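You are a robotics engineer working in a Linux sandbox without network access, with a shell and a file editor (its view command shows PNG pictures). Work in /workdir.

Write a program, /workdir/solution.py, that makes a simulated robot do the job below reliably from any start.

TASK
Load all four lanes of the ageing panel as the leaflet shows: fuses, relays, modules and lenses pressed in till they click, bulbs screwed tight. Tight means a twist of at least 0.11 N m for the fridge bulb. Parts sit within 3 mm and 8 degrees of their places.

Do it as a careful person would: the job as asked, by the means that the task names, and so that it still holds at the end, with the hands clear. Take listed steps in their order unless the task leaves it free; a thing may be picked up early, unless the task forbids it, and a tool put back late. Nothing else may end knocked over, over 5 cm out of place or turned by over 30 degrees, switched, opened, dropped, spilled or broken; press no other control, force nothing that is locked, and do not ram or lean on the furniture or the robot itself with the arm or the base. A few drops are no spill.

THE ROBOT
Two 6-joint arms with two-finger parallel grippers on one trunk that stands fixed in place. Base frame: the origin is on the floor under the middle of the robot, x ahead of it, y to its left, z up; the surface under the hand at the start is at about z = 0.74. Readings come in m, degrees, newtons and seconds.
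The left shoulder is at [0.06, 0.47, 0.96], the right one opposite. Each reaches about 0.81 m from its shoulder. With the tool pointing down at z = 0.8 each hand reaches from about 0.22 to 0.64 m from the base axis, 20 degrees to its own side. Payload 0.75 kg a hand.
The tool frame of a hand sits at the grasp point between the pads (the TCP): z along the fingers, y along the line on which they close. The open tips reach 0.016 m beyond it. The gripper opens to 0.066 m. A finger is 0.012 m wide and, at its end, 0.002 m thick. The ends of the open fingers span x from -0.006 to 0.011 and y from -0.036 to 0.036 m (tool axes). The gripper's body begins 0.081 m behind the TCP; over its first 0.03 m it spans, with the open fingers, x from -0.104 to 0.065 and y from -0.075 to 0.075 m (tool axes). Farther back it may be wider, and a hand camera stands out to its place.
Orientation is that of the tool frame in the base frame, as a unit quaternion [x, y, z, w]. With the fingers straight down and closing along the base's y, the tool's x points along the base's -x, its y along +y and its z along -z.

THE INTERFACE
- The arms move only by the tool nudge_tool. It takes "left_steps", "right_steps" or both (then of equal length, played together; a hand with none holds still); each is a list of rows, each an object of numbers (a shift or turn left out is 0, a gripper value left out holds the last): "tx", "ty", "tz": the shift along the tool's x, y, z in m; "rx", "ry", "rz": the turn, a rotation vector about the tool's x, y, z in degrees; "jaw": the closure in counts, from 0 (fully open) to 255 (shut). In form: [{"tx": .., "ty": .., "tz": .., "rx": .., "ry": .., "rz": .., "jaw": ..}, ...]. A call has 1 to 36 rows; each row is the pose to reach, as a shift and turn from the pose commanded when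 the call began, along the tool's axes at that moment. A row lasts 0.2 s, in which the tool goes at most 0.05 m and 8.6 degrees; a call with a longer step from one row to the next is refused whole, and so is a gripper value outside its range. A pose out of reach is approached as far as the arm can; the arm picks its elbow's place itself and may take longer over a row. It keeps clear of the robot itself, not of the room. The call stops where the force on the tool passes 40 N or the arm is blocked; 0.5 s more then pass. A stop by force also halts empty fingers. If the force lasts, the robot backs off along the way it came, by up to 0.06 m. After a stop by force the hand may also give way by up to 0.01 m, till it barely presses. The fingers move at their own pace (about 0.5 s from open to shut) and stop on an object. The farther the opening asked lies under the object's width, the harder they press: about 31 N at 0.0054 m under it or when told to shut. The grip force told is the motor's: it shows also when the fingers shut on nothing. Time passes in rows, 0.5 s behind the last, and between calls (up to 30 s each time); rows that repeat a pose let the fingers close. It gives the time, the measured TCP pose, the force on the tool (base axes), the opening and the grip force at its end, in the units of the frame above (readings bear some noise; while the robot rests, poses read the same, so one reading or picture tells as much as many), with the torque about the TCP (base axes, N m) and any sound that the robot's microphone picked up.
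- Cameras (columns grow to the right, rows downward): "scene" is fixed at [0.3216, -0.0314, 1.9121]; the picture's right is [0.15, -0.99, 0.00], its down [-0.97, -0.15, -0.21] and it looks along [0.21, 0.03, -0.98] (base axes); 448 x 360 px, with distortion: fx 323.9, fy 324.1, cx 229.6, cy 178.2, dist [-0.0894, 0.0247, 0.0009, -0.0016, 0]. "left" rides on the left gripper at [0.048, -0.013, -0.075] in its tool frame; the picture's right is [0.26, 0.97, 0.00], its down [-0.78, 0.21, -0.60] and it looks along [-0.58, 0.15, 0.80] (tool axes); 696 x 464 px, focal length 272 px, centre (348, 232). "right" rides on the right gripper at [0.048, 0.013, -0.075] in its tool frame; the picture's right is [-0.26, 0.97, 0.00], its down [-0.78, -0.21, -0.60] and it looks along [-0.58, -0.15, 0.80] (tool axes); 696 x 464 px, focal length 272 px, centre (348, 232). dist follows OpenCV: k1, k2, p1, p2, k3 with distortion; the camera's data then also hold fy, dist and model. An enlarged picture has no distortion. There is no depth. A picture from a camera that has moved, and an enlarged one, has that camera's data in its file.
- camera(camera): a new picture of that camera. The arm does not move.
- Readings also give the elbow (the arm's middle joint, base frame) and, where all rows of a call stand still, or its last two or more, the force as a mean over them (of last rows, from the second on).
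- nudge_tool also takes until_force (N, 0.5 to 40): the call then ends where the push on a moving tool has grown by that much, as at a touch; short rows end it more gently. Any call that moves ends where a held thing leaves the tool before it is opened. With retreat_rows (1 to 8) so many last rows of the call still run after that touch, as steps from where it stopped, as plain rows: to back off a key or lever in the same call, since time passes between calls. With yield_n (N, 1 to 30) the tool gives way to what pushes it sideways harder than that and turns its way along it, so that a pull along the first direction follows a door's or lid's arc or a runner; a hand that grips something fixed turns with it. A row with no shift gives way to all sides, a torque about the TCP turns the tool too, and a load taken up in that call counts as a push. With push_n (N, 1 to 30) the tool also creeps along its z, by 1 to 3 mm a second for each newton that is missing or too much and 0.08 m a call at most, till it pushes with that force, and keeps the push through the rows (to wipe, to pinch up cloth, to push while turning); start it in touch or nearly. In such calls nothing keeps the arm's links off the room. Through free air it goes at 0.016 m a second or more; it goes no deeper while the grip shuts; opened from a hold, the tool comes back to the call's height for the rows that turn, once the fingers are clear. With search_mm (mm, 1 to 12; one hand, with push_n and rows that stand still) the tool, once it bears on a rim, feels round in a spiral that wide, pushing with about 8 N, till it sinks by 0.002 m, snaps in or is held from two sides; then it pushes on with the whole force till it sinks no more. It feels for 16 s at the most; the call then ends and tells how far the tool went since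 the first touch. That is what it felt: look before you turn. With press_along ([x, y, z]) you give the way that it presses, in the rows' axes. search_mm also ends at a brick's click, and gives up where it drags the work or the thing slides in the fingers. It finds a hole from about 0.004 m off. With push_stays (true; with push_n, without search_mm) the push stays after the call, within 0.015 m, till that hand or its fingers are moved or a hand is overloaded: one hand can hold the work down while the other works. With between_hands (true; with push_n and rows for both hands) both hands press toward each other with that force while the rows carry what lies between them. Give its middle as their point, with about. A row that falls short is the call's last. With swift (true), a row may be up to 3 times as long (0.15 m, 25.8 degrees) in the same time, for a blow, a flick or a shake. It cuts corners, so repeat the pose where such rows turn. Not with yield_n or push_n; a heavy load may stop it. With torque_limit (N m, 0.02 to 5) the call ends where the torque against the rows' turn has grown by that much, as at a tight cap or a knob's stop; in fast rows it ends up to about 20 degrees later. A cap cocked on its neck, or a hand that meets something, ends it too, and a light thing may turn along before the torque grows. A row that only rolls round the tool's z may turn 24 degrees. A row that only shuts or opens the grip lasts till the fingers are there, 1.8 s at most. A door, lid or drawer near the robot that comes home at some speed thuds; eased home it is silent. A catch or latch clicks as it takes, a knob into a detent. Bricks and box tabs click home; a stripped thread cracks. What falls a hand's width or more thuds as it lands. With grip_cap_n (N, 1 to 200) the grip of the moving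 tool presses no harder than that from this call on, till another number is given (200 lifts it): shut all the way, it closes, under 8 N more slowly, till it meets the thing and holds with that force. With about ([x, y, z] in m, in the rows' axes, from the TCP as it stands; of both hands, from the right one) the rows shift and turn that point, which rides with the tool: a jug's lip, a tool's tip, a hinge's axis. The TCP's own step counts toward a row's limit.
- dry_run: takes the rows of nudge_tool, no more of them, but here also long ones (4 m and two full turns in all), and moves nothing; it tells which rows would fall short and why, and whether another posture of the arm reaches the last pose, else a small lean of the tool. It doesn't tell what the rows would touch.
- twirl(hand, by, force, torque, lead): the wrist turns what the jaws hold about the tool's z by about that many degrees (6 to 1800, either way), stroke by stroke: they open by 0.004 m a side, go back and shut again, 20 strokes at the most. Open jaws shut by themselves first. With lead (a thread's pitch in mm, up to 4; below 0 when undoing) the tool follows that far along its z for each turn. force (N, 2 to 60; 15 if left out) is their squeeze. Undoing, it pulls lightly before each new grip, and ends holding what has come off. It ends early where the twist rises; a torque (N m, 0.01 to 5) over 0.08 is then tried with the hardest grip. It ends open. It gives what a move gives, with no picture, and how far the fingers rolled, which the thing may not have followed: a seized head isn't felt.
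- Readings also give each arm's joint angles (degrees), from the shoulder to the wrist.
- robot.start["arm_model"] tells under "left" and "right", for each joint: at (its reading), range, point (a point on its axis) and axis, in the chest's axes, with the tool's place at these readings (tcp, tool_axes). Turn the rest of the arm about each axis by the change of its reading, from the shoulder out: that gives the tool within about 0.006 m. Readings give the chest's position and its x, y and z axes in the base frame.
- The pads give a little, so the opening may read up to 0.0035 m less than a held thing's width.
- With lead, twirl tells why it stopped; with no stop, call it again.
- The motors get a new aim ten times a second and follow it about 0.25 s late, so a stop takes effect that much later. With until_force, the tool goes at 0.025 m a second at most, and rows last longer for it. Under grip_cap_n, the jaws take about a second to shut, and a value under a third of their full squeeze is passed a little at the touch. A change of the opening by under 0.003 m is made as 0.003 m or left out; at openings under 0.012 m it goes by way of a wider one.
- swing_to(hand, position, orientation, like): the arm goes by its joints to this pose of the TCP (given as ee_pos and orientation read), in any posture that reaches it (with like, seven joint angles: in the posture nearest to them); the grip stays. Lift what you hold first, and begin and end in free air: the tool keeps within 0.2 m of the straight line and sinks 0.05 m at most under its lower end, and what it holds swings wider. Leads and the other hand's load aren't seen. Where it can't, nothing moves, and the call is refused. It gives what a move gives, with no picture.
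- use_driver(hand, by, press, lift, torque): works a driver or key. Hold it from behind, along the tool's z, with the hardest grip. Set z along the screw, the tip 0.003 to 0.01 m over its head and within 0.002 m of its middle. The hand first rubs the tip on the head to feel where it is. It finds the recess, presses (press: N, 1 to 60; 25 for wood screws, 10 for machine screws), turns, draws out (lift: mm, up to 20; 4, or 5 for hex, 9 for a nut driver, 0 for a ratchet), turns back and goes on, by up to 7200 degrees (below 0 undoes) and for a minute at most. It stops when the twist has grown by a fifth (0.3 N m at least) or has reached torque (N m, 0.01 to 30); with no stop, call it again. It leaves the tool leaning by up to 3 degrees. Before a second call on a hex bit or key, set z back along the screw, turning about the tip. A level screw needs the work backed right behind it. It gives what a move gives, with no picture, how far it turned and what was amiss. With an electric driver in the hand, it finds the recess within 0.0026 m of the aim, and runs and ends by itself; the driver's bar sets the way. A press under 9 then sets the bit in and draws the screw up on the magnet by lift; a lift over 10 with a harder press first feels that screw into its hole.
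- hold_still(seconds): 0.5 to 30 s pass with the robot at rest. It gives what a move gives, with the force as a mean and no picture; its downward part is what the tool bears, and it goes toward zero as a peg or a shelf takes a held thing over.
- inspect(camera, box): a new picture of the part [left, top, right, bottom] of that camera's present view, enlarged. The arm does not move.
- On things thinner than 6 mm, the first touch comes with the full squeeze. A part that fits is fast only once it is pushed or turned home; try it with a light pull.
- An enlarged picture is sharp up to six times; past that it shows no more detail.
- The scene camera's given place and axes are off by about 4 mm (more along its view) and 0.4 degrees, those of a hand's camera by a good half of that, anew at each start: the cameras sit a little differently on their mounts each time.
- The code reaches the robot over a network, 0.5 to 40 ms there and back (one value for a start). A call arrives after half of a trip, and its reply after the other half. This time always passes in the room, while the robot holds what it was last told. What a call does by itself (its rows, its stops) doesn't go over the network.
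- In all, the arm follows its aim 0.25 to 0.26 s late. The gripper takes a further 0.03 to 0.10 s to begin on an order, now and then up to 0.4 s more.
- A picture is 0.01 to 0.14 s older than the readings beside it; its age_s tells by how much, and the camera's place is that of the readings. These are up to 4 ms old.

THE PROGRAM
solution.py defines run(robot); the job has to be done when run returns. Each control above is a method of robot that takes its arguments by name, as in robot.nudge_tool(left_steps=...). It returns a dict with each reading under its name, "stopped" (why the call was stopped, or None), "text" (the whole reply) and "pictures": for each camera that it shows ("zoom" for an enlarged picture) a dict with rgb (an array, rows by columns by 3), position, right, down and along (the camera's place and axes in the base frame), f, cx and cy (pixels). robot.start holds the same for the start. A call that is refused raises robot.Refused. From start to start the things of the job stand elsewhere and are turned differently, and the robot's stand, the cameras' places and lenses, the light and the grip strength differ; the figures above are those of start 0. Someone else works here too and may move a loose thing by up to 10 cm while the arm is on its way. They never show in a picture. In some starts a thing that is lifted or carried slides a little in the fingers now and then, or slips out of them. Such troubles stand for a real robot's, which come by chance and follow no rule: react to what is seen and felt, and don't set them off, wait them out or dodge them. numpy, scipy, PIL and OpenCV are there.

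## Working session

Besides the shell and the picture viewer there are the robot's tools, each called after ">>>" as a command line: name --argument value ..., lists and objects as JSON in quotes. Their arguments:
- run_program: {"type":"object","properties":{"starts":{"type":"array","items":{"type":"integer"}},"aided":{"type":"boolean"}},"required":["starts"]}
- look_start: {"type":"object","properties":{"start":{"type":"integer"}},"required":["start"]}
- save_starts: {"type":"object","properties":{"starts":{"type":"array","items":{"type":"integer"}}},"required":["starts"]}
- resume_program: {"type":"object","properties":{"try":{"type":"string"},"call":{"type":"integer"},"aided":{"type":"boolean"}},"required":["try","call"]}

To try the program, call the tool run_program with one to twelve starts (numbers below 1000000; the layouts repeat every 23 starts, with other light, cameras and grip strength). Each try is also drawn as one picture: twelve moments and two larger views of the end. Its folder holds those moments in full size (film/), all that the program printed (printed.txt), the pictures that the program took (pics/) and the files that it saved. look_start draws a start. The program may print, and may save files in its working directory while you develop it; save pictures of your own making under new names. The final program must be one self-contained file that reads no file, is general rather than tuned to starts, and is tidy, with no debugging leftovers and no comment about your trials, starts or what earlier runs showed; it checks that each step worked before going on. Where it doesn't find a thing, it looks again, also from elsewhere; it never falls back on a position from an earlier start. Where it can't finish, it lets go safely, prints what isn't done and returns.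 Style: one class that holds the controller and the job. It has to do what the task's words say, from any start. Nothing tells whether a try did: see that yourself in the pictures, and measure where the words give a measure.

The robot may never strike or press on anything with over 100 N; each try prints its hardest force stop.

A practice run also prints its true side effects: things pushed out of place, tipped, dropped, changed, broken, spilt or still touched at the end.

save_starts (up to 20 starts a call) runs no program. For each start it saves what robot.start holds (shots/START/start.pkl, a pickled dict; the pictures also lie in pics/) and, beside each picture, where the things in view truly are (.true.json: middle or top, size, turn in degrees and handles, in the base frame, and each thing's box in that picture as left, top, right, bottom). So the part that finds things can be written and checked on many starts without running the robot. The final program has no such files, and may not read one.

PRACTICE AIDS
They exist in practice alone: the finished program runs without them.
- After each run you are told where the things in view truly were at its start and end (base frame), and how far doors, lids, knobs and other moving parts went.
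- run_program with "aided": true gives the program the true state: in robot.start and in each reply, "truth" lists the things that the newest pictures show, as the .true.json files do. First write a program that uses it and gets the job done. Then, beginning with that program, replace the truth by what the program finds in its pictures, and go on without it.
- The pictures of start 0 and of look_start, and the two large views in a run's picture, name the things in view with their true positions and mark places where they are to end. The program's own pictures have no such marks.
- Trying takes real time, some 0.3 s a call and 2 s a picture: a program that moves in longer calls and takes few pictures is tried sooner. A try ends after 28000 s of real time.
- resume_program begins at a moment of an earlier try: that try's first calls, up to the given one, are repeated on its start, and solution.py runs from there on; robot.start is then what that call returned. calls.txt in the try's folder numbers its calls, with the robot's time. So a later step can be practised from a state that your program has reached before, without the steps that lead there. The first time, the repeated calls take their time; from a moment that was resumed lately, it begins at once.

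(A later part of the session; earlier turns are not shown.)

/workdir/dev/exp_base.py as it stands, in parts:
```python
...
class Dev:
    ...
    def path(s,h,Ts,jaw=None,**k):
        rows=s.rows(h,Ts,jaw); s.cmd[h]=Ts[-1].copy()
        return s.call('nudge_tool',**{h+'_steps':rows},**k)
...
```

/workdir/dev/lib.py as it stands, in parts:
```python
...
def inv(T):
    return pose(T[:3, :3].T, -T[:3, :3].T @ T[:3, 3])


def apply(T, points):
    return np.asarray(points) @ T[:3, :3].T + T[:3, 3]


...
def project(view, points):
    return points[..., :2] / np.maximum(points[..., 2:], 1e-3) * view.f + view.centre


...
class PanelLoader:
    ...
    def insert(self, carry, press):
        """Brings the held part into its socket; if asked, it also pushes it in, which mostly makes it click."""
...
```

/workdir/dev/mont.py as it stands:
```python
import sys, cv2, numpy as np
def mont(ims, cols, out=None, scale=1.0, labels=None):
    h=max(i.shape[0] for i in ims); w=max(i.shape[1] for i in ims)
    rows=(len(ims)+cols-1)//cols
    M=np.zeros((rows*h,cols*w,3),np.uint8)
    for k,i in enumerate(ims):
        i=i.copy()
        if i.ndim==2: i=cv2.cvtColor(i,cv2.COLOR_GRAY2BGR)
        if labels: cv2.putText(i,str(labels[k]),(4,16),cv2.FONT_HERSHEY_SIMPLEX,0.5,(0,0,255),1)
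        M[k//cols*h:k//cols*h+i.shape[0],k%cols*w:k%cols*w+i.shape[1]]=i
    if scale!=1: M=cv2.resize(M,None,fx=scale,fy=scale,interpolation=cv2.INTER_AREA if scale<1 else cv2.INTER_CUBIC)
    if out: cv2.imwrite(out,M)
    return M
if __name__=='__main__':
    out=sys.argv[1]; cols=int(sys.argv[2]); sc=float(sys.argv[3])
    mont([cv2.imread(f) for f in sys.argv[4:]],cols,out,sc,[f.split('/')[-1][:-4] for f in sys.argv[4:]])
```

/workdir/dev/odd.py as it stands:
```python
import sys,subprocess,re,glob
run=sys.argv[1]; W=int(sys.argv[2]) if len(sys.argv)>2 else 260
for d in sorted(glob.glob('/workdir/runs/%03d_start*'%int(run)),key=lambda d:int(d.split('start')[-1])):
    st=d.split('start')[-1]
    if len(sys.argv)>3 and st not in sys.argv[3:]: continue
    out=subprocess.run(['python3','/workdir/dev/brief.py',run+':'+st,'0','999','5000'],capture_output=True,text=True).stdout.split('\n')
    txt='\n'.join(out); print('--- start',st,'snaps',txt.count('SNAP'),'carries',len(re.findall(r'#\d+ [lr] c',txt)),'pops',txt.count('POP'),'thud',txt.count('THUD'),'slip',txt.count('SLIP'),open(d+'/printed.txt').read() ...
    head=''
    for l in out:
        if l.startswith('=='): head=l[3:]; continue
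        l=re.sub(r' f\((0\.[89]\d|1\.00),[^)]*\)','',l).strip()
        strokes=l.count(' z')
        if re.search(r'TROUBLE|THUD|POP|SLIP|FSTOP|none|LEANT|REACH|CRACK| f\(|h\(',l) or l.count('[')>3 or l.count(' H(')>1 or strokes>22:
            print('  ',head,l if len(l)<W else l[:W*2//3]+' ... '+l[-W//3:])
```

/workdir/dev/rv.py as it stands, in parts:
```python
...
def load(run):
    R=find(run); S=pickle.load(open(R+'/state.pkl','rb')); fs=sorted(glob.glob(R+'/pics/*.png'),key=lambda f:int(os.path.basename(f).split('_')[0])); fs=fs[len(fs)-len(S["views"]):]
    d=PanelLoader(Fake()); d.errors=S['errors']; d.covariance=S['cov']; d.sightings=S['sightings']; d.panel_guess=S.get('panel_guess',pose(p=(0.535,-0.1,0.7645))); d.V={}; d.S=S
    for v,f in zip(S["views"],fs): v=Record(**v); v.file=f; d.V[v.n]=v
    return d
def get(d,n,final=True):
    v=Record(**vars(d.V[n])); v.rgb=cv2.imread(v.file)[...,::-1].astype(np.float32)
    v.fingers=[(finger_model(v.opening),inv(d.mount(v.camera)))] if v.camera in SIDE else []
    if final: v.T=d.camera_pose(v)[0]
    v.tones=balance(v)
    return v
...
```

```bash
cd /workdir; for r in runs/043_*; do echo $r snaps $(grep -c snap $r/dev.txt) $(grep TROUBLE $r/dev.txt|awk '{print $2}') $(grep NOTE $r/dev.txt | cut -c1-80) "|" $(grep " panel scene" $r/dev.txt | cut -c1-140); done; python3 dev/odd.py 43 110 | cut -c1-150 | head -150
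```

```text
runs/043_start236 snaps 16 | panel scene [np.float64(0.37222222222222223), np.float64(0.9066666666666666)] [ 542.65 -104.81 764.5 0. 0. 179.96]
runs/043_start238 snaps 16 | panel scene [np.float64(0.38222222222222224), np.float64(0.8655555555555555)] [ 541.67 -104.33 764.5 0. 0. 179.75]
runs/043_start239 snaps 16 find | panel scene [np.float64(0.9266666666666666), np.float64(0.44333333333333336)] [ 537.62 -105.34 764.5 0. 0. 0.49]
runs/043_start240 snaps 16 find | panel scene [np.float64(0.8911111111111111), np.float64(0.39111111111111113)] [ 537.88 -104.92 764.5 0. 0. 0.18]
runs/043_start241 snaps 16 | panel scene [np.float64(0.8866666666666667), np.float64(0.37666666666666665)] [ 539.66 -103.26 764.5 0. 0. 0.39]
runs/043_start242 snaps 16 lens | panel scene [np.float64(0.3811111111111111), np.float64(0.8966666666666666)] [540.51 -90.23 764.5 0. 0. 179.75]
runs/043_start243 snaps 16 carry lens lens carry | panel scene [np.float64(0.9311111111111111), np.float64(0.36444444444444446)] [522.32 -98.33 764.5 0. 0. 0.03]
runs/043_start244 snaps 16 | panel scene [np.float64(0.43333333333333335), np.float64(0.9011111111111111)] [ 535.12 -105.33 764.5 0. 0. 179.92]
runs/043_start245 snaps 16 find | panel scene [np.float64(0.3622222222222222), np.float64(0.8488888888888889)] [ 539.58 -102.6 764.5 0. 0. 179.77]
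runs/043_start246 snaps 16 | panel scene [np.float64(0.3688888888888889), np.float64(0.85)] [525.26 -86.88 764.5 0. 0. 179.97]
runs/043_start247 snaps 16 | panel scene [np.float64(0.3811111111111111), np.float64(0.88)] [ 530.98 -104.34 764.5 0. 0. 179.74]
runs/043_start249 snaps 16 lens lens | panel scene [np.float64(0.8744444444444445), np.float64(0.36)] [529.56 -90.4 764.5 0. 0. 0.64]
--- start 236 snaps 16 carries 29 pops 0 thud 0 slip 0 All four lanes are loaded.
   fuse 1 #152 r c4.0 90/41>1 90/40: [-0.2 -0.7 6.4] [-0.1 0.7 6.7] [-0.1 0.3 6.3]  ...  p12:6.4 H(0.93|-0.0 -0.1 -0.5|0 0 0)
   black relay 1 #307 r c3.3 90/35>1 -0/35: [0.4 0.2 6.9] p12:3.5 {1.4 0.2 3.4|1 -2} p20:2 ... P p19:2.3 H(0.99|0.3 0.5 -0.4|2 -4 1)
   clear lens 0 #532 r c3.9 -4/35>0 -0/35: h(0.97|-3,-0,0|-0,-1,-0) [-0.1 -0.8 1.6] SNAP p12:1.5 H(1.00|0.1 0.1 0.2|-0 -0 -0)
   bulb 1 #799 r c6.3 44/49>1 15/50: [-1.3 -0.1 8.1] stroke right 35 [65. 10.] z8.2 ... 22 z-0.24/0.24 z-0.3/0.34 z-0.28/0.26
   bulb 0 #944 l c6.1 15/50>0 -30/50: [-0.9 -0.2 10.5] stroke left 50 [-20. -60.] z ... .13 z0.64/0.11 z0.47/0.29 z-0.02/0.27
--- start 238 snaps 16 carries 31 pops 0 thud 0 slip 0 All four lanes are loaded.
   fuse 3 #66 r c3.7 89/41>3 90/40: [-0.0 1.6 5.8] [-0.0 -0.1 6.0] [0.1 -0.5 5.9] [ ... P p12:6.4 H(0.93|0.1 -0.7 0.0|-0 0 0)
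   black relay 1 #317 r c3.3 92/35>1 0/35: [-0.6 0.5 7.6] [2.4 -0.6 8.6] [-0.4 0.6 7.4] [- ... NAP p12:0.9 H(0.90|0.2 0.3 0.2|5 2 0)
   orange lens 1 #554 r c2.5 150/15>1 -0/15: h(0.97|-0,0,-4|-0,0,0) [-0.5 -0.5 2.9] p12:1. ... P p20:1.4 H(1.00|-0.0 0.0 0.3|0 0 -1)
   bulb 2 #744 l c18.3 0/45>0 -45/45: h(0.87|0,0,-2|-0,7,0) h(0.81|2,-1,1|-5,-6,-0) [-1.0 0.7 8.4]
   bulb 2 #765 r c6.3 30/50>2 0/50: h(0.82|2,-0,-0|0,-4,-0) [-1.0 0.1 8.2] stroke r ... /0.23 z1.17/0.22 z0.5/0.41 z-0.14/0.5
   bulb 1 #888 r c6.3 30/50>1 15/50: h(0.84|2,0,0|1,-4,-0) [-1.4 -0.1 8.2] stroke r ... .15 z0.42/0.12 z-0.0/0.35 z-0.28/0.41
   bulb 0 #1023 l c5.8 15/45>0 -45/45: [-0.5 0.1 8.2] stroke left 50 [-15. -65.] z8 ... /0.18 z0.09/0.13 z0.1/0.62 z-0.1/0.61
--- start 239 snaps 16 carries 30 pops 0 thud 0 slip 0 All four lanes are loaded.
   fuse 3 #65 r c3.9 90/36>3 90/35: [0.0 0.9 6.1] p12:4.2 h(0.92|-0,-0,1|4,1,-0) {0 ... P p12:6.6 H(0.86|-0.0 0.6 0.2|1 -0 0)
   blue relay 3 #263 l c9.0 -53/15>None -90/15: f(0.14,0.04) TROUBLE find
   black relay 2 #346 r c2.0 -1/20>2 -0/20: h(0.89|-1,1,1|0,-5,0) [0.6 1.3 7.5] h(0.93|1,- ...  p24:2.6 H(0.94|-0.3 0.0 -0.9|1 -7 1)
   black relay 1 #404 l c10.7 -97/15>None -0/15: f(0.79,0.66) h(0.86|-0,-0,3|1,0,-0)
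   black relay 1 #422 r c3.3 91/35>1 -0/35: [-1.2 1.2 8.2] [0.8 0.1 7.0] p12:4.5 h(0.89|-2 ... p20:3.1 H(0.89|1.5 -0.1 -1.5|0 -2 -1)
   blue relay 0 #451 l c9.4 30/45>0 -0/45: [0.7 -0.1 7.7] p12:3.9 {0.9 0.2 4.1|-2 2} p20: ... P p19:1.5 H(0.85|-0.2 1.4 0.8|-3 1 2)
   bulb 2 #787 l c18.2 15/45>0 -45/45: h(0.77|-1,1,-0|3,5,0) [0.6 -0.9 16.6] h(0.80|2,-1,0|-3,-4,-0) [-0.2 -0.1 10.8]
   bulb 1 #912 l c18.2 15/45>0 -45/45: h(0.79|-1,1,-1|4,4,-0) h(0.81|1,-1,1|-4,-4,-0) [4.7 -5.0 17.0] [-1.1 0.4 8.5]
   bulb 0 #1101 l c5.8 -45/45>0 -45/45: f(0.78,0.78) [-0.8 0.5 8.4] stroke left 50  ... 24 z0.09/0.25 z-0.33/0.37 z-0.47/0.39
--- start 240 snaps 16 carries 28 pops 0 thud 0 slip 0 All four lanes are loaded.
   blue relay 3 #209 l c9.0 -72/15>None -90/15: f(0.12,0.02) TROUBLE find
   black relay 2 #276 r c2.2 102/30>2 90/30: [0.3 0.9 6.2] p12:3.0 {0.5 2.4 3.3|3 -0} p20: ... P p12:4.1 H(0.96|-0.3 -0.5 0.5|2 4 1)
   black relay 1 #313 r c3.7 25/40>1 -0/40: h(1.00|0,-0,0|1,-4,-1) h(0.97|-0,0,0|-0,5,0) [ ... p20:3.6 H(0.92|0.7 -1.0 -0.1|1 -0 -2)
   orange lens 3 #449 r c3.8 -107/10>3 90/10: [-0.6 -0.6 4.9] [-0.5 -0.5 5.0] p12:5.1 h(0. ... P p20:1.2 H(0.99|0.1 0.2 -0.1|-0 0 0)
   clear lens 0 #545 r c3.7 23/30>0 -0/30: h(1.00|-3,0,0|-0,-2,1) [-0.9 0.1 6.0] [-0.6 -0 ...  p20:1.2 H(1.00|0.0 0.1 0.0|-0 -0 -0)
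   bulb 2 #728 r c6.2 30/50>2 -0/50: h(0.83|3,-0,-0|0,-4,0) [-1.3 0.3 8.3] stroke r ... /0.14 z1.01/0.13 z0.28/0.4 z-0.32/0.4
   bulb 1 #845 r c6.2 29/50>1 15/50: h(0.85|2,0,-0|1,-4,0) [-1.1 -0.1 8.0] stroke r ... 27 z-0.28/0.23 z-0.28/0.31 z-0.27/0.3
   bulb 0 #968 l c5.9 30/50>0 -30/50: [-1.5 -0.5 10.2] stroke left 50 [-15. -65.] z ... .15 z-0.4/0.31 z-0.58/0.43 z-0.54/0.4
--- start 241 snaps 16 carries 31 pops 0 thud 0 slip 0 All four lanes are loaded.
   fuse 1 #154 r c4.4 90/40>1 90/40: [-0.2 0.6 6.4] p12:3.7 h(0.92|0,1,0|4,0,-1) {- ... P p12:6.6 H(0.84|-0.1 -0.4 0.2|0 1 0)
   blue relay 3 #222 l c9.1 -95/15>None -0/15: h(0.95|1,0,-5|-1,1,-1)
   blue relay 3 #236 r c1.6 0/20>3 90/20: h(0.94|1,0,-3|-2,-1,-1) [2.6 1.1 8.4] [0.0 0.6  ...  p20:3.2 H(0.99|-0.7 -0.3 0.9|-2 2 0)
   black relay 1 #329 r c3.6 120/35>1 0/35: [0.5 0.2 6.6] p12:3.4 {1.2 0.4 3.3|1 -2} p20:2 ... AP p12:1.1 H(0.95|0.9 0.4 -0.8|2 1 1)
   clear lens 0 #588 l c3.3 -90/30>0 0/30: [-0.6 0.5 6.3] [-1.4 -0.3 6.6] [0.3 0.8 6.4] [ ...  p20:1.2 H(1.00|-0.1 -0.0 0.5|0 -0 1)
   bulb 1 #879 r c6.6 45/50>1 16/50: [-0.9 0.0 8.0] stroke right 35 [60. 15.] z8.17 ... 0.1 z0.38/0.08 z0.13/0.32 z-0.23/0.26
   bulb 0 #1033 l c5.6 15/45>0 -44/45: [-0.5 -0.1 7.8] stroke left 50 [-15. -65.] z ... .22 z0.39/0.27 z0.03/0.38 z-0.02/0.42
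--- start 242 snaps 16 carries 31 pops 0 thud 0 slip 0 All four lanes are loaded.
   fuse 2 #88 l c14.1 1/40>0 -90/40: h(0.94|5,1,-2|0,-2,-1) h(0.94|-1,5,2|2,-0,1) [0.0 0.5 6.6]
   black relay 2 #250 r c2.2 0/30>2 90/30: [0.6 0.7 6.8] p12:3.5 {0.5 1.6 3.2|1 -1} p20:2. ... P p12:2.5 H(0.96|-0.4 -0.5 0.4|2 4 1)
   blue relay 0 #341 l c7.9 -119/50>0 -0/50: [0.5 0.0 7.5] p12:5.0 h(0.92|1,0,1|1,6,0) {- ... P p20:3.4 H(0.92|-0.8 0.3 0.9|-2 2 1)
   orange lens 3 #449 r c2.5 -6/20>3 -0/20: [-0.5 -0.8 3.0] p12:3.2 {-0.6 -0.7 0.1|-0 -1}  ... |-0.5 -0.6 0.3|-0 -0 -0) TROUBLE lens
   clear lens 2 #474 r c2.4 9/15>2 -0/15: [1.3 1.7 5.0] [-1.3 -0.2 5.0] [-0.8 -1.0 4.8] [ ... p20:1.1 H(1.00|-0.0 0.0 0.2|-0 -0 -0)
   clear lens 0 #557 r c3.8 23/30>0 -0/30: h(1.00|3,2,1|0,1,-0) h(1.00|-3,0,0|-0,-1,0) [- ... p12:3.2 H(1.00|-0.1 0.2 0.2|-0 -0 -0)
   bulb 1 #920 r c6.3 45/49>1 15/50: [-1.7 -0.4 8.6] stroke right 35 [65. 10.] z8.2 ... 4 z-0.25/0.26 z-0.24/0.33 z-0.26/0.31
   bulb 0 #1069 l c6.1 -60/50>0 -45/50: [-0.6 0.2 7.8] stroke left 55 [-15. -65.] z ... 23 z0.08/0.08 z-0.24/0.41 z-0.55/0.32
--- start 243 snaps 16 carries 36 pops 0 thud 0 slip 1 All four lanes are loaded.
   fuse 3 #66 r c3.9 90/35>3 90/35: [0.1 1.1 5.7] p12:4.6 h(0.84|-0,-0,1|7,-0,-1) { ... P p12:6.8 H(0.93|0.0 -0.6 0.0|0 -1 0)
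   blue relay 3 #233 r c1.5 90/20>3 90/20: [-0.1 0.5 7.1] p12:3.4 h(0.94|0,-0,0|5,-1,-1)  ... AP p19:3.2 H(0.98|0.2 -0.5 0.4|0 1 1)
   black relay 2 #283 r c2.1 148/20>2 0/20: [-0.0 0.1 6.0] p12:3.2 h(0.95|-0,0,0|-1,-5,0)  ... P p20:3.6 H(0.99|1.0 -0.1 -1.4|4 0 2)
   blue relay 0 #359 l c7.5 -120/50>0 0/50: [0.9 0.2 8.3] p12:4.4 {0.8 0.2 4.4|-2 1} p20: ... P p19:2.0 H(0.96|-0.2 0.9 0.5|-4 1 1)
   module 2 #419 r c3.3 148/0>2 0/0: SLIP TROUBLE carry
   module 0 #515 r c23.6 -133/-35>None 30/55: h(0.94|1,0,-1|3,-7,-0)
   orange lens 3 #555 r c2.4 38/15>3 0/15: [0.4 -0.5 5.1] [-0.8 0.8 6.0] [-0.9 -0.6 5.8] [ ... 0|-0.6 -0.3 0.5|-0 0 -1) TROUBLE lens
   clear lens 2 #611 r c4.1 156/5>2 0/5: [-0.7 -0.6 2.8] p12:2.6 {-0.7 -0.4 0.5|-1 0} p20 ... .00|-0.2 0.1 0.3|0 -0 0) TROUBLE lens
   orange lens 1 #635 r c2.4 -0/15>1 0/15: FSTOP TROUBLE carry
   orange lens 3 #720 r c2.7 30/25>3 0/25: [0.1 0.8 5.9] [-0.2 0.6 5.9] [1.1 -0.9 5.3] [-0 ... p20:1.3 H(1.00|-0.1 0.0 0.5|-0 -0 -1)
   bulb 1 #1004 l c18.0 15/45>0 -45/45: h(0.80|1,-0,-4|-0,-1,-0) [-0.8 0.4 8.5]
   bulb 1 #1024 r c6.2 31/50>1 15/50: f(0.78,0.75) h(0.81|1,0,0|1,-4,0) [-1.3 0.2 8 ... .16 z0.64/0.15 z0.08/0.41 z-0.22/0.43
   bulb 0 #1131 l c5.7 -45/45>0 -45/45: [-0.6 0.1 9.8] stroke left 50 [-15. -65.] z ... .15 z0.02/0.13 z0.18/0.53 z-0.12/0.49
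--- start 244 snaps 16 carries 29 pops 0 thud 0 slip 0 All four lanes are loaded.
   fuse 3 #66 r c5.1 90/41>3 90/40: [0.0 1.6 5.7] [-0.1 -0.5 5.9] [-0.0 2.3 5.8] [- ...  p12:5.9 H(0.94|0.0 -0.6 0.1|-0 -0 0)
   fuse 1 #175 r c4.8 90/40>1 90/40: [-0.1 -0.6 6.4] [-0.1 1.2 6.4] [-0.1 -0.8 6.5] ... P p12:6.4 H(0.94|-0.1 -0.4 0.2|0 1 0)
   black relay 2 #311 r c2.1 60/25>2 0/25: [-0.7 0.4 7.2] p12:3.8 {0.4 1.6 3.9|3 -2} p20:1 ... P p19:1.7 H(0.99|1.0 0.6 -1.6|3 -1 2)
   black relay 1 #362 r c3.7 31/35>1 0/35: h(0.94|2,-0,2|1,8,1) [0.2 0.7 9.6] p12:2.9 h(0. ...  p19:3.6 H(0.95|0.2 0.7 -0.4|2 -2 -1)
   bulb 1 #890 r c7.2 45/49>1 15/50: [-1.3 -0.3 9.1] stroke right 35 [55. 15.] z8.2 ... .11 z0.41/0.12 z0.11/0.38 z-0.21/0.38
   bulb 0 #1082 l c6.1 30/50>0 -45/50: [-0.6 0.1 7.9] stroke left 55 [-15. -65.] z7 ... /0.14 z0.71/0.19 z0.3/0.39 z0.06/0.36
--- start 245 snaps 16 carries 32 pops 0 thud 0 slip 0 All four lanes are loaded.
   fuse 2 #121 r c3.5 89/36>2 89/35: h(0.96|-0,-1,3|0,-0,0) [-0.0 -1.5 6.6] [0.1 0. ... P p12:6.4 H(0.95|0.1 -0.1 -0.2|0 0 0)
   black relay 1 #343 r c3.4 119/35>1 -1/35: [-2.3 1.3 8.2] [2.7 -2.1 8.8] [-0.4 0.4 7.5]  ... P p19:2.0 H(0.99|0.6 0.1 -1.1|1 -4 1)
   blue relay 0 #405 l c15.4 -123/10>None -30/10: f(0.05,0.00) TROUBLE find
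   module 0 #547 r c5.6 157/30>0 -1/30: h(0.95|1,0,-3|0,2,1) [-2.1 -0.3 4.8] [-1.1 -0 ... p20:2.7 H(1.00|-0.4 0.1 0.8|-0 -0 -0)
   clear lens 2 #611 r c4.0 -12/10>2 179/10: [0.5 -1.3 4.8] [-1.4 -0.3 4.8] [-1.0 -1.1 5. ... 0:1.4 H(0.99|-0.0 -0.0 -0.1|-0 -0 -0)
   orange lens 1 #670 r c3.6 29/35>1 -1/35: [-0.2 -1.0 5.6] [0.2 -0.3 4.1] [-0.8 -0.5 5.9] ... p20:1.4 H(0.98|-0.1 -0.1 0.4|0 -1 -0)
   clear lens 0 #769 l c3.5 -120/30>0 -1/30: [-0.6 0.6 6.0] [-0.2 0.5 5.3] [-0.5 -0.8 6.4 ...  p12:2.8 H(1.00|-0.1 -0.1 0.5|0 -0 0)
   bulb 3 #840 r c6.2 30/50>3 74/50: h(0.83|1,2,-2|5,-1,0) [-1.2 -1.0 11.2] stroke  ... 07 z0.55/0.25 z-0.22/0.18 z-0.29/0.23
   bulb 1 #1084 r c6.2 30/50>1 14/50: h(0.80|1,0,-2|1,-4,-0) [-1.6 0.6 12.2] stroke ... 0.11 z0.5/0.22 z-0.1/0.35 z-0.28/0.35
   bulb 0 #1213 l c6.1 -60/50>0 -31/50: [-0.8 0.1 8.0] stroke left 50 [-20. -65.] z ... .12 z0.72/0.14 z0.31/0.32 z-0.01/0.32
--- start 246 snaps 16 carries 29 pops 0 thud 0 slip 0 All four lanes are loaded.
   blue relay 3 #212 r c5.3 83/45>3 90/45: [0.5 1.0 6.8] p12:3.0 {0.4 1.6 4.0|0 -1} p20:4 ...  p12:1.3 H(0.97|-0.7 -0.1 0.4|4 -1 1)
   module 0 #432 none
   orange lens 3 #482 r c4.0 35/35>3 -0/35: [1.1 0.9 5.6] [-1.3 0.2 5.9] [-0.7 0.4 5.2] [- ... 12:5.4 H(1.00|-0.1 -0.1 0.6|-0 -1 -0)
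   clear lens 2 #538 r c2.4 -9/15>2 -0/15: [-0.5 1.1 5.2] [-1.4 -0.5 5.2] [-0.2 -0.7 5.1] ...  p20:1.2 H(0.99|-0.1 0.0 0.4|0 -0 -1)
   bulb 0 #993 l c5.7 -45/45>0 -45/45: [-0.8 0.7 8.4] stroke left 50 [-15. -65.] z8 ... 18 z0.02/0.38 z-0.08/0.32 z-0.43/0.43
--- start 247 snaps 16 carries 28 pops 0 thud 0 slip 0 All four lanes are loaded.
   black relay 2 #263 r c2.1 34/25>2 -0/25: [-1.1 1.4 7.7] [2.5 -2.3 8.5] h(0.95|-1,1,1|1, ... P p19:1.3 H(0.97|0.3 1.0 -0.8|1 -1 1)
   clear lens 2 #479 r c2.4 8/15>2 -0/15: h(1.00|3,0,1|0,1,-0) [-0.8 -0.2 5.0] [-1.3 -0.4 ... p12:1.5 H(0.99|-0.1 -0.0 0.4|0 -0 -0)
   bulb 2 #717 r c6.4 28/50>2 -0/50: h(0.85|2,-0,-0|-0,-5,0) [-1.1 0.1 8.1] stroke  ... 0.15 z1.01/0.15 z0.44/0.4 z-0.23/0.36
   bulb 0 #937 l c5.8 -60/50>0 -30/50: [-0.7 -0.2 9.5] stroke left 50 [-15. -65.] z ... .15 z0.42/0.24 z0.07/0.49 z-0.11/0.39
--- start 249 snaps 16 carries 31 pops 0 thud 0 slip 0 All four lanes are loaded.
   black relay 1 #278 r c5.3 89/45>1 90/45: [0.2 0.9 7.4] p12:0.7 h(0.91|0,0,-1|4,1,-1) {0 ... P p19:2.3 H(0.97|0.7 0.9 -0.6|5 -0 0)
   blue relay 0 #312 l c9.2 4/45>0 0/45: [0.9 0.0 7.3] p12:3.8 h(0.93|1,0,0|0,4,1) {1.1 0 ... AP p20:4.3 H(0.97|0.1 0.8 0.5|-4 1 1)
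   orange lens 3 #414 r c4.3 143/10>3 0/10: [-0.7 -0.7 1.9] p12:2.1 {-0.6 -0.7 0.1|0 -0} p ... 0|-0.5 -0.5 0.4|-0 0 -0) TROUBLE lens
   clear lens 2 #439 r c2.4 36/15>2 0/15: [-0.8 -0.5 5.3] [-0.6 -0.6 1.6] p12:2.2 {-0.6 - ... 0|0.3 -0.4 -0.0|0 -0 -0) TROUBLE lens
   orange lens 1 #471 r c2.4 0/15>1 0/15: [-1.0 -0.2 5.2] [1.5 -0.4 5.0] [-0.9 0.9 5.4] [- ... P p12:5.3 H(0.99|-0.1 0.1 0.4|0 0 -1)
   clear lens 0 #522 r c3.8 -0/30>0 0/30: h(1.00|-1,0,-5|0,2,-0) [-0.5 0.1 1.9] SNAP p12:2.1 H(1.00|0.0 0.0 0.0|-0 -0 -1)
   orange lens 3 #542 r c9.5 -26/30>3 -180/30: h(0.97|-1,0,-4|0,-2,0) [-0.4 -0.6 2.1] SNAP p12:2.1 H(0.99|0.1 -0.1 0.4|-0 1 0)
   clear lens 2 #581 r c2.5 150/15>2 0/15: h(1.00|-1,0,-4|0,-2,0) [-0.1 -1.0 5.2] [-0.4 - ...  p20:1.0 H(1.00|-0.1 0.1 0.1|0 -0 -0)
   bulb 3 #613 l c18.0 0/45>0 -45/45: h(0.85|-0,-0,-2|-1,7,0) h(0.83|1,-1,1|-4,-5,-0) [-0.3 -0.1 7.6]
   bulb 1 #864 r c6.3 45/50>1 15/50: [-0.9 -0.1 8.1] stroke right 35 [65. 10.] z8.2 ... 2 z-0.26/0.21 z-0.19/0.23 z-0.23/0.22
   bulb 0 #1009 l c5.7 -45/45>0 -45/45: [-0.9 0.5 8.5] stroke left 50 [-15. -65.] z ... 33 z-0.59/0.3 z-0.63/0.37 z-0.57/0.36
```

```bash
cd /workdir; cat dev/seg.sh; echo; dev/seg.sh 043 243 635 650 190; echo ------; dev/seg.sh 043 243 419 436 190 | head -40; echo -----; grep -n "PLAN none" -B3 -A12 runs/043_start246/dev.txt | cut -c1-170; grep -n "^   #4[0-9] \|^   #5[0-9] \|^   #6[0-9] " runs/043_start246/dev.txt | cut -c1-90 | head -20
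```

```text
#!/bin/sh
# seg.sh run start from to [width]
awk -v a=$3 -v b=$4 '/^   #[0-9]+ /{n=substr($1,2)+0} n>=a && n<=b' /workdir/runs/$1_start$2/dev.txt | grep -v "sight\| al " | sed 's/ M [-0-9.]* [-0-9.]* [-0-9.]* / /' | cut -c1-${5:-170}

   #635 nu r 5  t 1086.7 p 471.8 -133.4 818.8 F 0 1 -4 w 47.5 0.0 
   home clear lens 1.00 1.00 [-0.18  0.1   0.33  0.23 -0.12  0.13] at [ 463.3 -136.2  776.1] 
   TROUBLE lens
   TRUTH []
   ===== orange lens 1
PLAN orange lens right cost 2.4 from [ 0.463 -0.207  0.776] yaw -0 lean 15 q [37, 33, 97, -14, 38, 49] to 1 [ 0.463 -0.066  0.776] yaw 0 lean 15 q [49, 49, 66, -13, 55, 56]
   #638 nu r 12  t 1090.1 p 468.0 -204.4 821.5 F 4 2 0 w 47.5 0.0 
   find orange lens 1.00 0.99 [ 0.08 -0.1  -0.12  0.08  0.01  0.08] at [ 463.2 -206.8  776. ] 
   #640 nu r 7  t 1092.4 p 467.8 -204.4 795.6 F 0 1 2 w 47.5 0.0 
   #641 nu r 1 {'grip_cap_n': 200} t 1093.2 p 467.5 -204.6 795.4 F -2 -1 -2 w 40.3 5.6 stops so far: 1, the hardest at 40 N / stopped in row 1 (right hand): the force on the tool passed its 
   TROUBLE carry
   TRUTH []
   #643 nu r 1  t 1094.1 p 467.7 -204.6 795.5 F -2 -2 0 w 47.5 0.2 stops so far: 1, the hardest at 40 N
   #644 nu r 7  t 1096.0 p 467.1 -204.7 835.2 F 1 0 -5 w 47.5 0.0 stops so far: 1, the hardest at 40 N
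   #645 sw l 0  t 1096.8 p 305.5 428.8 940.5 F 2 -2 -4 w 36.7 0.2 stops so far: 1, the hardest at 40 N
   #646 nu l 11  t 1099.5 p 274.7 515.1 1002.4 F 2 -1 -3 w 36.7 0.0 stops so far: 1, the hardest at 40 N
   #647 sw r 0  t 1100.3 p 465.6 -205.5 840.0 F 1 0 -5 w 47.5 0.0 stops so far: 1, the hardest at 40 N
   #648 nu r 36  t 1108.0 p 172.5 -715.9 990.6 F 2 -4 1 w 47.5 0.1 stops so far: 1, the hardest at 40 N
   #649 nu r 9  t 1110.3 p 81.3 -689.3 1001.3 F 0 -6 0 w 47.5 0.0 stops so far: 1, the hardest at 40 N
PLAN orange lens right cost 2.7 from [ 0.46  -0.206  0.791] yaw 0 lean 27 q [40, 28, 107, -37, 28, 72] to 1 [ 0.463 -0.066  0.776] yaw 0 lean 20 q [50, 47, 71, -19, 50, 62]
------
   #419 nu r 4  t 662.0 p 469.6 -200.4 811.8 F 0 2 -6 w 54.7 0.0 
   home module 1.00 0.98 [-0.01 -0.03  0.74  0.45  0.25 -0.37] at [ 463.8 -206.4  772. ] 
   ===== module 2
PLAN module right cost 3.3 from [ 0.489 -0.38   0.746] yaw 148 lean 0 q [12, 35, 99, 1, 45, -135] to 2 [ 0.464 -0.136  0.771] yaw 0 lean 0 q [39, 47, 69, 1, 63, 40]
   #421 nu r 13  t 665.8 p 490.9 -377.6 788.6 F 7 1 -3 w 36.7 0.2 
   find module 0.99 0.99 [ 1.96  0.9   1.29 -0.   -0.   -0.06] at [ 490.8 -379.4  747.8] 
   #423 nu r 6  t 667.8 p 491.8 -376.9 767.8 F 1 0 3 w 36.7 0.1 
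   #424 nu r 2  t 668.7 p 491.0 -377.0 764.4 F -6 -1 2 w 36.7 0.1 
   #425 nu r 2  t 669.6 p 492.3 -376.8 768.4 F 0 -1 -6 w 36.7 0.1 
   #426 nu r 2  t 670.5 p 492.7 -375.5 766.2 F -4 -1 3 w 36.7 0.1 
   #427 nu r 1 {'grip_cap_n': 200} t 671.5 p 492.8 -375.3 766.1 F -5 -2 5 w 24.7 33.2 
   held module 0.98 0.98 [-0.06 -0.07 -0.57 -0.03  0.52  0.19] at [ 491.6 -378.1  747.2] 
   #429 nu r 3  t 672.8 p 493.3 -374.8 781.6 F 1 0 -5 w 24.7 32.9 
   #430 nu r 26  t 676.8 p 500.8 -237.4 823.3 F -6 -2 0 w 0.0 25.3 stopped in row 15 (right hand): the held thing left the tool; the commanded pose is now the measured one
   TROUBLE carry
   TRUTH []
   #432 nu r 2  t 677.7 p 501.4 -236.2 823.2 F 3 2 0 w 0.0 26.0 
   #433 nu r 1  t 678.6 p 501.9 -237.0 822.3 F 4 2 0 w 37.0 0.1 
   #434 nu r 4  t 679.9 p 501.7 -236.9 840.4 F 2 1 -4 w 37.0 0.1 
   #435 nu r 1  t 680.6 p 501.8 -236.9 840.7 F 1 0 -4 w 37.0 0.2 
   #436 nu r 7  t 682.6 p 501.0 -237.1 877.8 F 2 0 -4 w 37.0 0.1 
-----
645-   sight 433 panel ('0.79 711', array([-0.01,  0.25, -0.35,  0.05, -0.03, -0.13]))
646-   home module 0.99 0.99 [-0.61 -0.    1.44 -0.37  0.64  0.03] at [461.3 -68.7 772.5] 
647-   ===== module 0
648:PLAN none
649-   #434 nu l 12  t 779.1 p 272.0 501.7 998.4 F 1 0 -3 M 0.08 -0.19 0.02 w 38.9 0.1 
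650-   #435 nu r 36  t 786.9 p 302.0 -721.5 996.4 F 4 -4 0 M -0.14 -0.16 -0.03 w 37.0 0.1 
651-   #436 nu r 16  t 790.6 p 89.5 -698.7 1004.9 F 0 -6 1 M -0.24 0.05 -0.01 w 37.0 0.1 
652-   #455 nu l 23  t 826.2 p 397.8 252.3 917.7 F -5 3 1 M 0.13 0.17 -0.06 w 65.9 0.1 
653-   #457 nu l 9  t 850.9 p 541.2 253.9 930.4 F -6 2 0 M -0.01 0.11 0.0 w 65.9 0.1 
654-   #459 nu l 12  t 856.9 p 398.8 101.1 919.9 F -6 6 0 M -0.16 -0.16 -0.01 w 65.9 0.1 
655-   #461 nu l 25  t 892.5 p 302.0 423.6 929.2 F 6 -1 1 M 0.07 0.13 -0.02 w 65.9 0.1 
656-   #462 nu r 35  t 900.0 p 403.3 -394.7 920.1 F -5 -2 0 M -0.03 0.19 0.02 w 65.9 0.0 
657-   ===== module 0
658-PLAN module right cost 5.5 from [ 0.372 -0.33   0.746] yaw 146 lean 25 q [12, 32, 110, 25, 55, -149] to 0 [0.462 0.001 0.771] yaw -0 lean 25 q [55, 57, 53, -21, 55, 6
659-   #464 nu r 30  t 907.9 p 386.7 -326.8 786.4 F -3 -1 2 M -0.04 0.19 0.12 w 37.0 0.0 
660-   find module 0.99 0.94 [1.76 0.12 0.67 0.   0.   0.15] at [ 373.7 -330.3  747.2] 
39:   #47 nu l 24  t 78.8 p 425.1 251.0 920.1 F -4 3 0 M 0.11 0.14 -0.01 w 65.9 0.0 
40:   #49 nu l 9  t 103.1 p 563.8 256.4 932.3 F -6 3 1 M 0.05 0.18 0.02 w 65.9 0.0 
41:   #51 nu l 12  t 106.5 p 423.6 101.4 921.9 F -7 5 -1 M -0.12 -0.21 0.01 w 65.9 0.1 
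42:   #53 nu l 26  t 142.3 p 301.9 422.3 932.0 F 6 -1 1 M -0.01 0.2 0.02 w 65.9 0.1 
43:   #54 nu r 35  t 149.8 p 428.0 -392.0 919.6 F -5 -1 0 M -0.02 0.21 0.05 w 65.9 0.0 
44:   #56 nu r 13  t 161.7 p 588.2 -419.4 923.1 F -7 0 0 M 0.07 0.22 0.01 w 65.9 0.1 
45:   #58 nu r 15  t 165.7 p 422.1 -140.2 919.9 F -6 -5 -1 M 0.13 -0.23 -0.03 w 65.9 0.1 
46:   #60 nu r 24  t 176.7 p 309.2 -412.7 932.2 F 4 1 1 M 0.01 0.16 0.01 w 65.9 0.1 
49:   #61 nu l 30  t 183.3 p 556.0 140.6 792.4 F -6 5 4 M 0.12 0.04 0.15 w 24.4 0.1 
51:   #63 nu l 7  t 185.4 p 557.8 140.7 769.4 F -5 4 3 M 0.12 0.04 0.2 w 24.4 0.0 
53:   #64 nu l 2  t 186.3 p 557.5 140.3 767.0 F -2 2 2 M 0.18 0.04 0.14 w 24.4 0.1 
55:   #65 nu l 2  t 187.3 p 556.2 141.5 766.4 F -5 6 3 M -0.15 -0.08 -0.19 w 24.4 0.2 
57:   #66 nu l 1 {'grip_cap_n': 200} t 188.2 p 556.3 141.1 766.6 F -6 5 3 M -0.16 -0.05 -0
59:   #68 nu l 3  t 189.5 p 556.5 141.3 778.8 F 6 -5 -6 M -0.12 -0.08 -0.16 w 12.9 27.0 
60:   #69 nu l 24  t 194.8 p 521.1 11.4 814.2 F -3 2 2 M 0.13 0.07 -0.2 w 12.6 27.1 
```

```bash
cd /workdir; cat > dev/tw.py <<'EOF'
import sys,glob,re,numpy as np
for p in sys.argv[1:]:
  for R in sorted(glob.glob('/workdir/runs/%s*'%p)):
    out=[];cur=None
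    for l in open(R+'/dev.txt'):
        w=l.split()
        if w[:1]==['stroke']: cur=[];out.append(cur)
        elif w[:1]==['bulb'] and cur is not None: z=float(w[1])
        elif w[:1]==['twist']: cur.append((z,float(w[1]),int(w[2])))
    s=[]
    for c in out:
        c=np.array(c); run=np.median(c[c[:,0]>1.5,1]); s.append('n%d z%.1f run %.2f±%.2f +%.2f +%.2f g%d'%(len(c),c[-1,0],run,c[c[:,0]>1.5,1].std(),c[-2,1]-run,c[-1,1]-run,c[-1,2]))
    print(R[-8:],' | '.join(s))
EOF
python3 dev/tw.py 043
```

```text
start236 n14 z-0.2 run 0.08±0.02 +0.14 +0.20 g22 | n13 z-0.3 run 0.12±0.02 +0.29 +0.31 g20 | n23 z-0.3 run 0.10±0.02 +0.24 +0.16 g26 | n28 z-0.0 run 0.11±0.02 +0.18 +0.16 g20
start238 n13 z-0.1 run 0.11±0.02 +0.32 +0.28 g20 | n13 z-0.1 run 0.18±0.07 +0.22 +0.32 g20 | n21 z-0.3 run 0.14±0.03 +0.21 +0.27 g20 | n23 z-0.1 run 0.15±0.02 +0.47 +0.46 g22
start239 n13 z0.2 run 0.07±0.02 +0.32 +0.22 g20 | n13 z-0.0 run 0.11±0.02 +0.27 +0.23 g20 | n22 z-0.4 run 0.08±0.04 +0.20 +0.19 g22 | n23 z-0.5 run 0.19±0.03 +0.18 +0.20 g22
start240 n14 z-0.3 run 0.10±0.02 +0.15 +0.15 g20 | n13 z-0.3 run 0.11±0.03 +0.29 +0.29 g20 | n18 z-0.3 run 0.14±0.03 +0.17 +0.16 g24 | n24 z-0.5 run 0.16±0.02 +0.27 +0.24 g24
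start241 n13 z0.0 run 0.08±0.02 +0.28 +0.33 g20 | n13 z-0.2 run 0.15±0.03 +0.24 +0.29 g20 | n25 z-0.2 run 0.10±0.03 +0.22 +0.16 g20 | n23 z-0.0 run 0.17±0.03 +0.21 +0.25 g20
start242 n13 z0.1 run 0.11±0.02 +0.21 +0.20 g20 | n13 z-0.3 run 0.17±0.03 +0.20 +0.16 g20 | n23 z-0.3 run 0.12±0.02 +0.21 +0.19 g24 | n23 z-0.6 run 0.16±0.02 +0.25 +0.16 g22
start243 n13 z-0.1 run 0.07±0.02 +0.40 +0.41 g20 | n14 z-0.3 run 0.13±0.02 +0.24 +0.30 g20 | n16 z-0.2 run 0.15±0.03 +0.26 +0.28 g20 | n23 z-0.1 run 0.13±0.03 +0.40 +0.36 g22
start244 n14 z-0.1 run 0.10±0.02 +-0.01 +0.15 g22 | n13 z-0.2 run 0.17±0.02 +0.16 +0.29 g20 | n28 z-0.2 run 0.11±0.05 +0.27 +0.27 g20 | n23 z0.1 run 0.17±0.03 +0.22 +0.18 g20
start245 n14 z-0.3 run 0.08±0.03 +0.10 +0.15 g22 | n13 z-0.4 run 0.11±0.02 +0.29 +0.21 g20 | n16 z-0.3 run 0.14±0.03 +0.21 +0.21 g20 | n25 z-0.0 run 0.13±0.02 +0.19 +0.19 g20
start246 n15 z-0.4 run 0.10±0.03 +0.14 +0.18 g22 | n13 z-0.4 run 0.11±0.02 +0.19 +0.21 g20 | n15 z-0.3 run 0.17±0.06 +0.19 +0.17 g20 | n24 z-0.4 run 0.18±0.02 +0.14 +0.24 g22
start247 n13 z-0.2 run 0.08±0.01 +0.18 +0.23 g20 | n13 z-0.2 run 0.14±0.03 +0.26 +0.22 g20 | n17 z-0.4 run 0.13±0.02 +0.26 +0.33 g20 | n23 z-0.1 run 0.15±0.02 +0.34 +0.24 g20
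start249 n13 z-0.1 run 0.06±0.03 +0.27 +0.24 g20 | n13 z-0.2 run 0.10±0.01 +0.23 +0.20 g20 | n23 z-0.2 run 0.07±0.02 +0.16 +0.15 g24 | n25 z-0.6 run 0.18±0.03 +0.19 +0.18 g26
```

```bash
cd /workdir; cat > /tmp/t3.py <<'EOF'
import sys; sys.path.insert(0,'/workdir/dev')
from rv import *
d=load('43:246'); P=np.array([0.375,-0.329,0.746]); ims=[]; ns=[]
for n in sorted(d.V):
    if not (26<n<61 or 436<n<464) or d.V[n].camera=='extra': continue
    v=get(d,n); uv=project(v,apply(inv(v.T),P)); r=np.abs(uv/v.size-0.5)
    if (r<0.5).all():
        im=v.rgb[...,::-1].astype(np.uint8).copy(); cv2.circle(im,tuple(int(x) for x in uv),40,(255,0,255),2); ims.append(cv2.resize(im,(600,440))); ns.append(n); print(n,v.camera,r.round(2))
mont(ims,3,'/workdir/v/a.png',0.8,ns)
EOF
python3 /tmp/t3.py
```

```text
32 scene [0.17 0.21]
33 scene [0.37 0.27]
35 scene [0.13 0.31]
36 scene [0.41 0.24]
52 left [0.4  0.05]
55 right [0.11 0.49]
440 scene [0.23 0.2 ]
441 scene [0.3  0.27]
443 scene [0.19 0.31]
444 scene [0.34 0.25]
460 left [0.37 0.07]
463 right [0.13 0.4 ]
```

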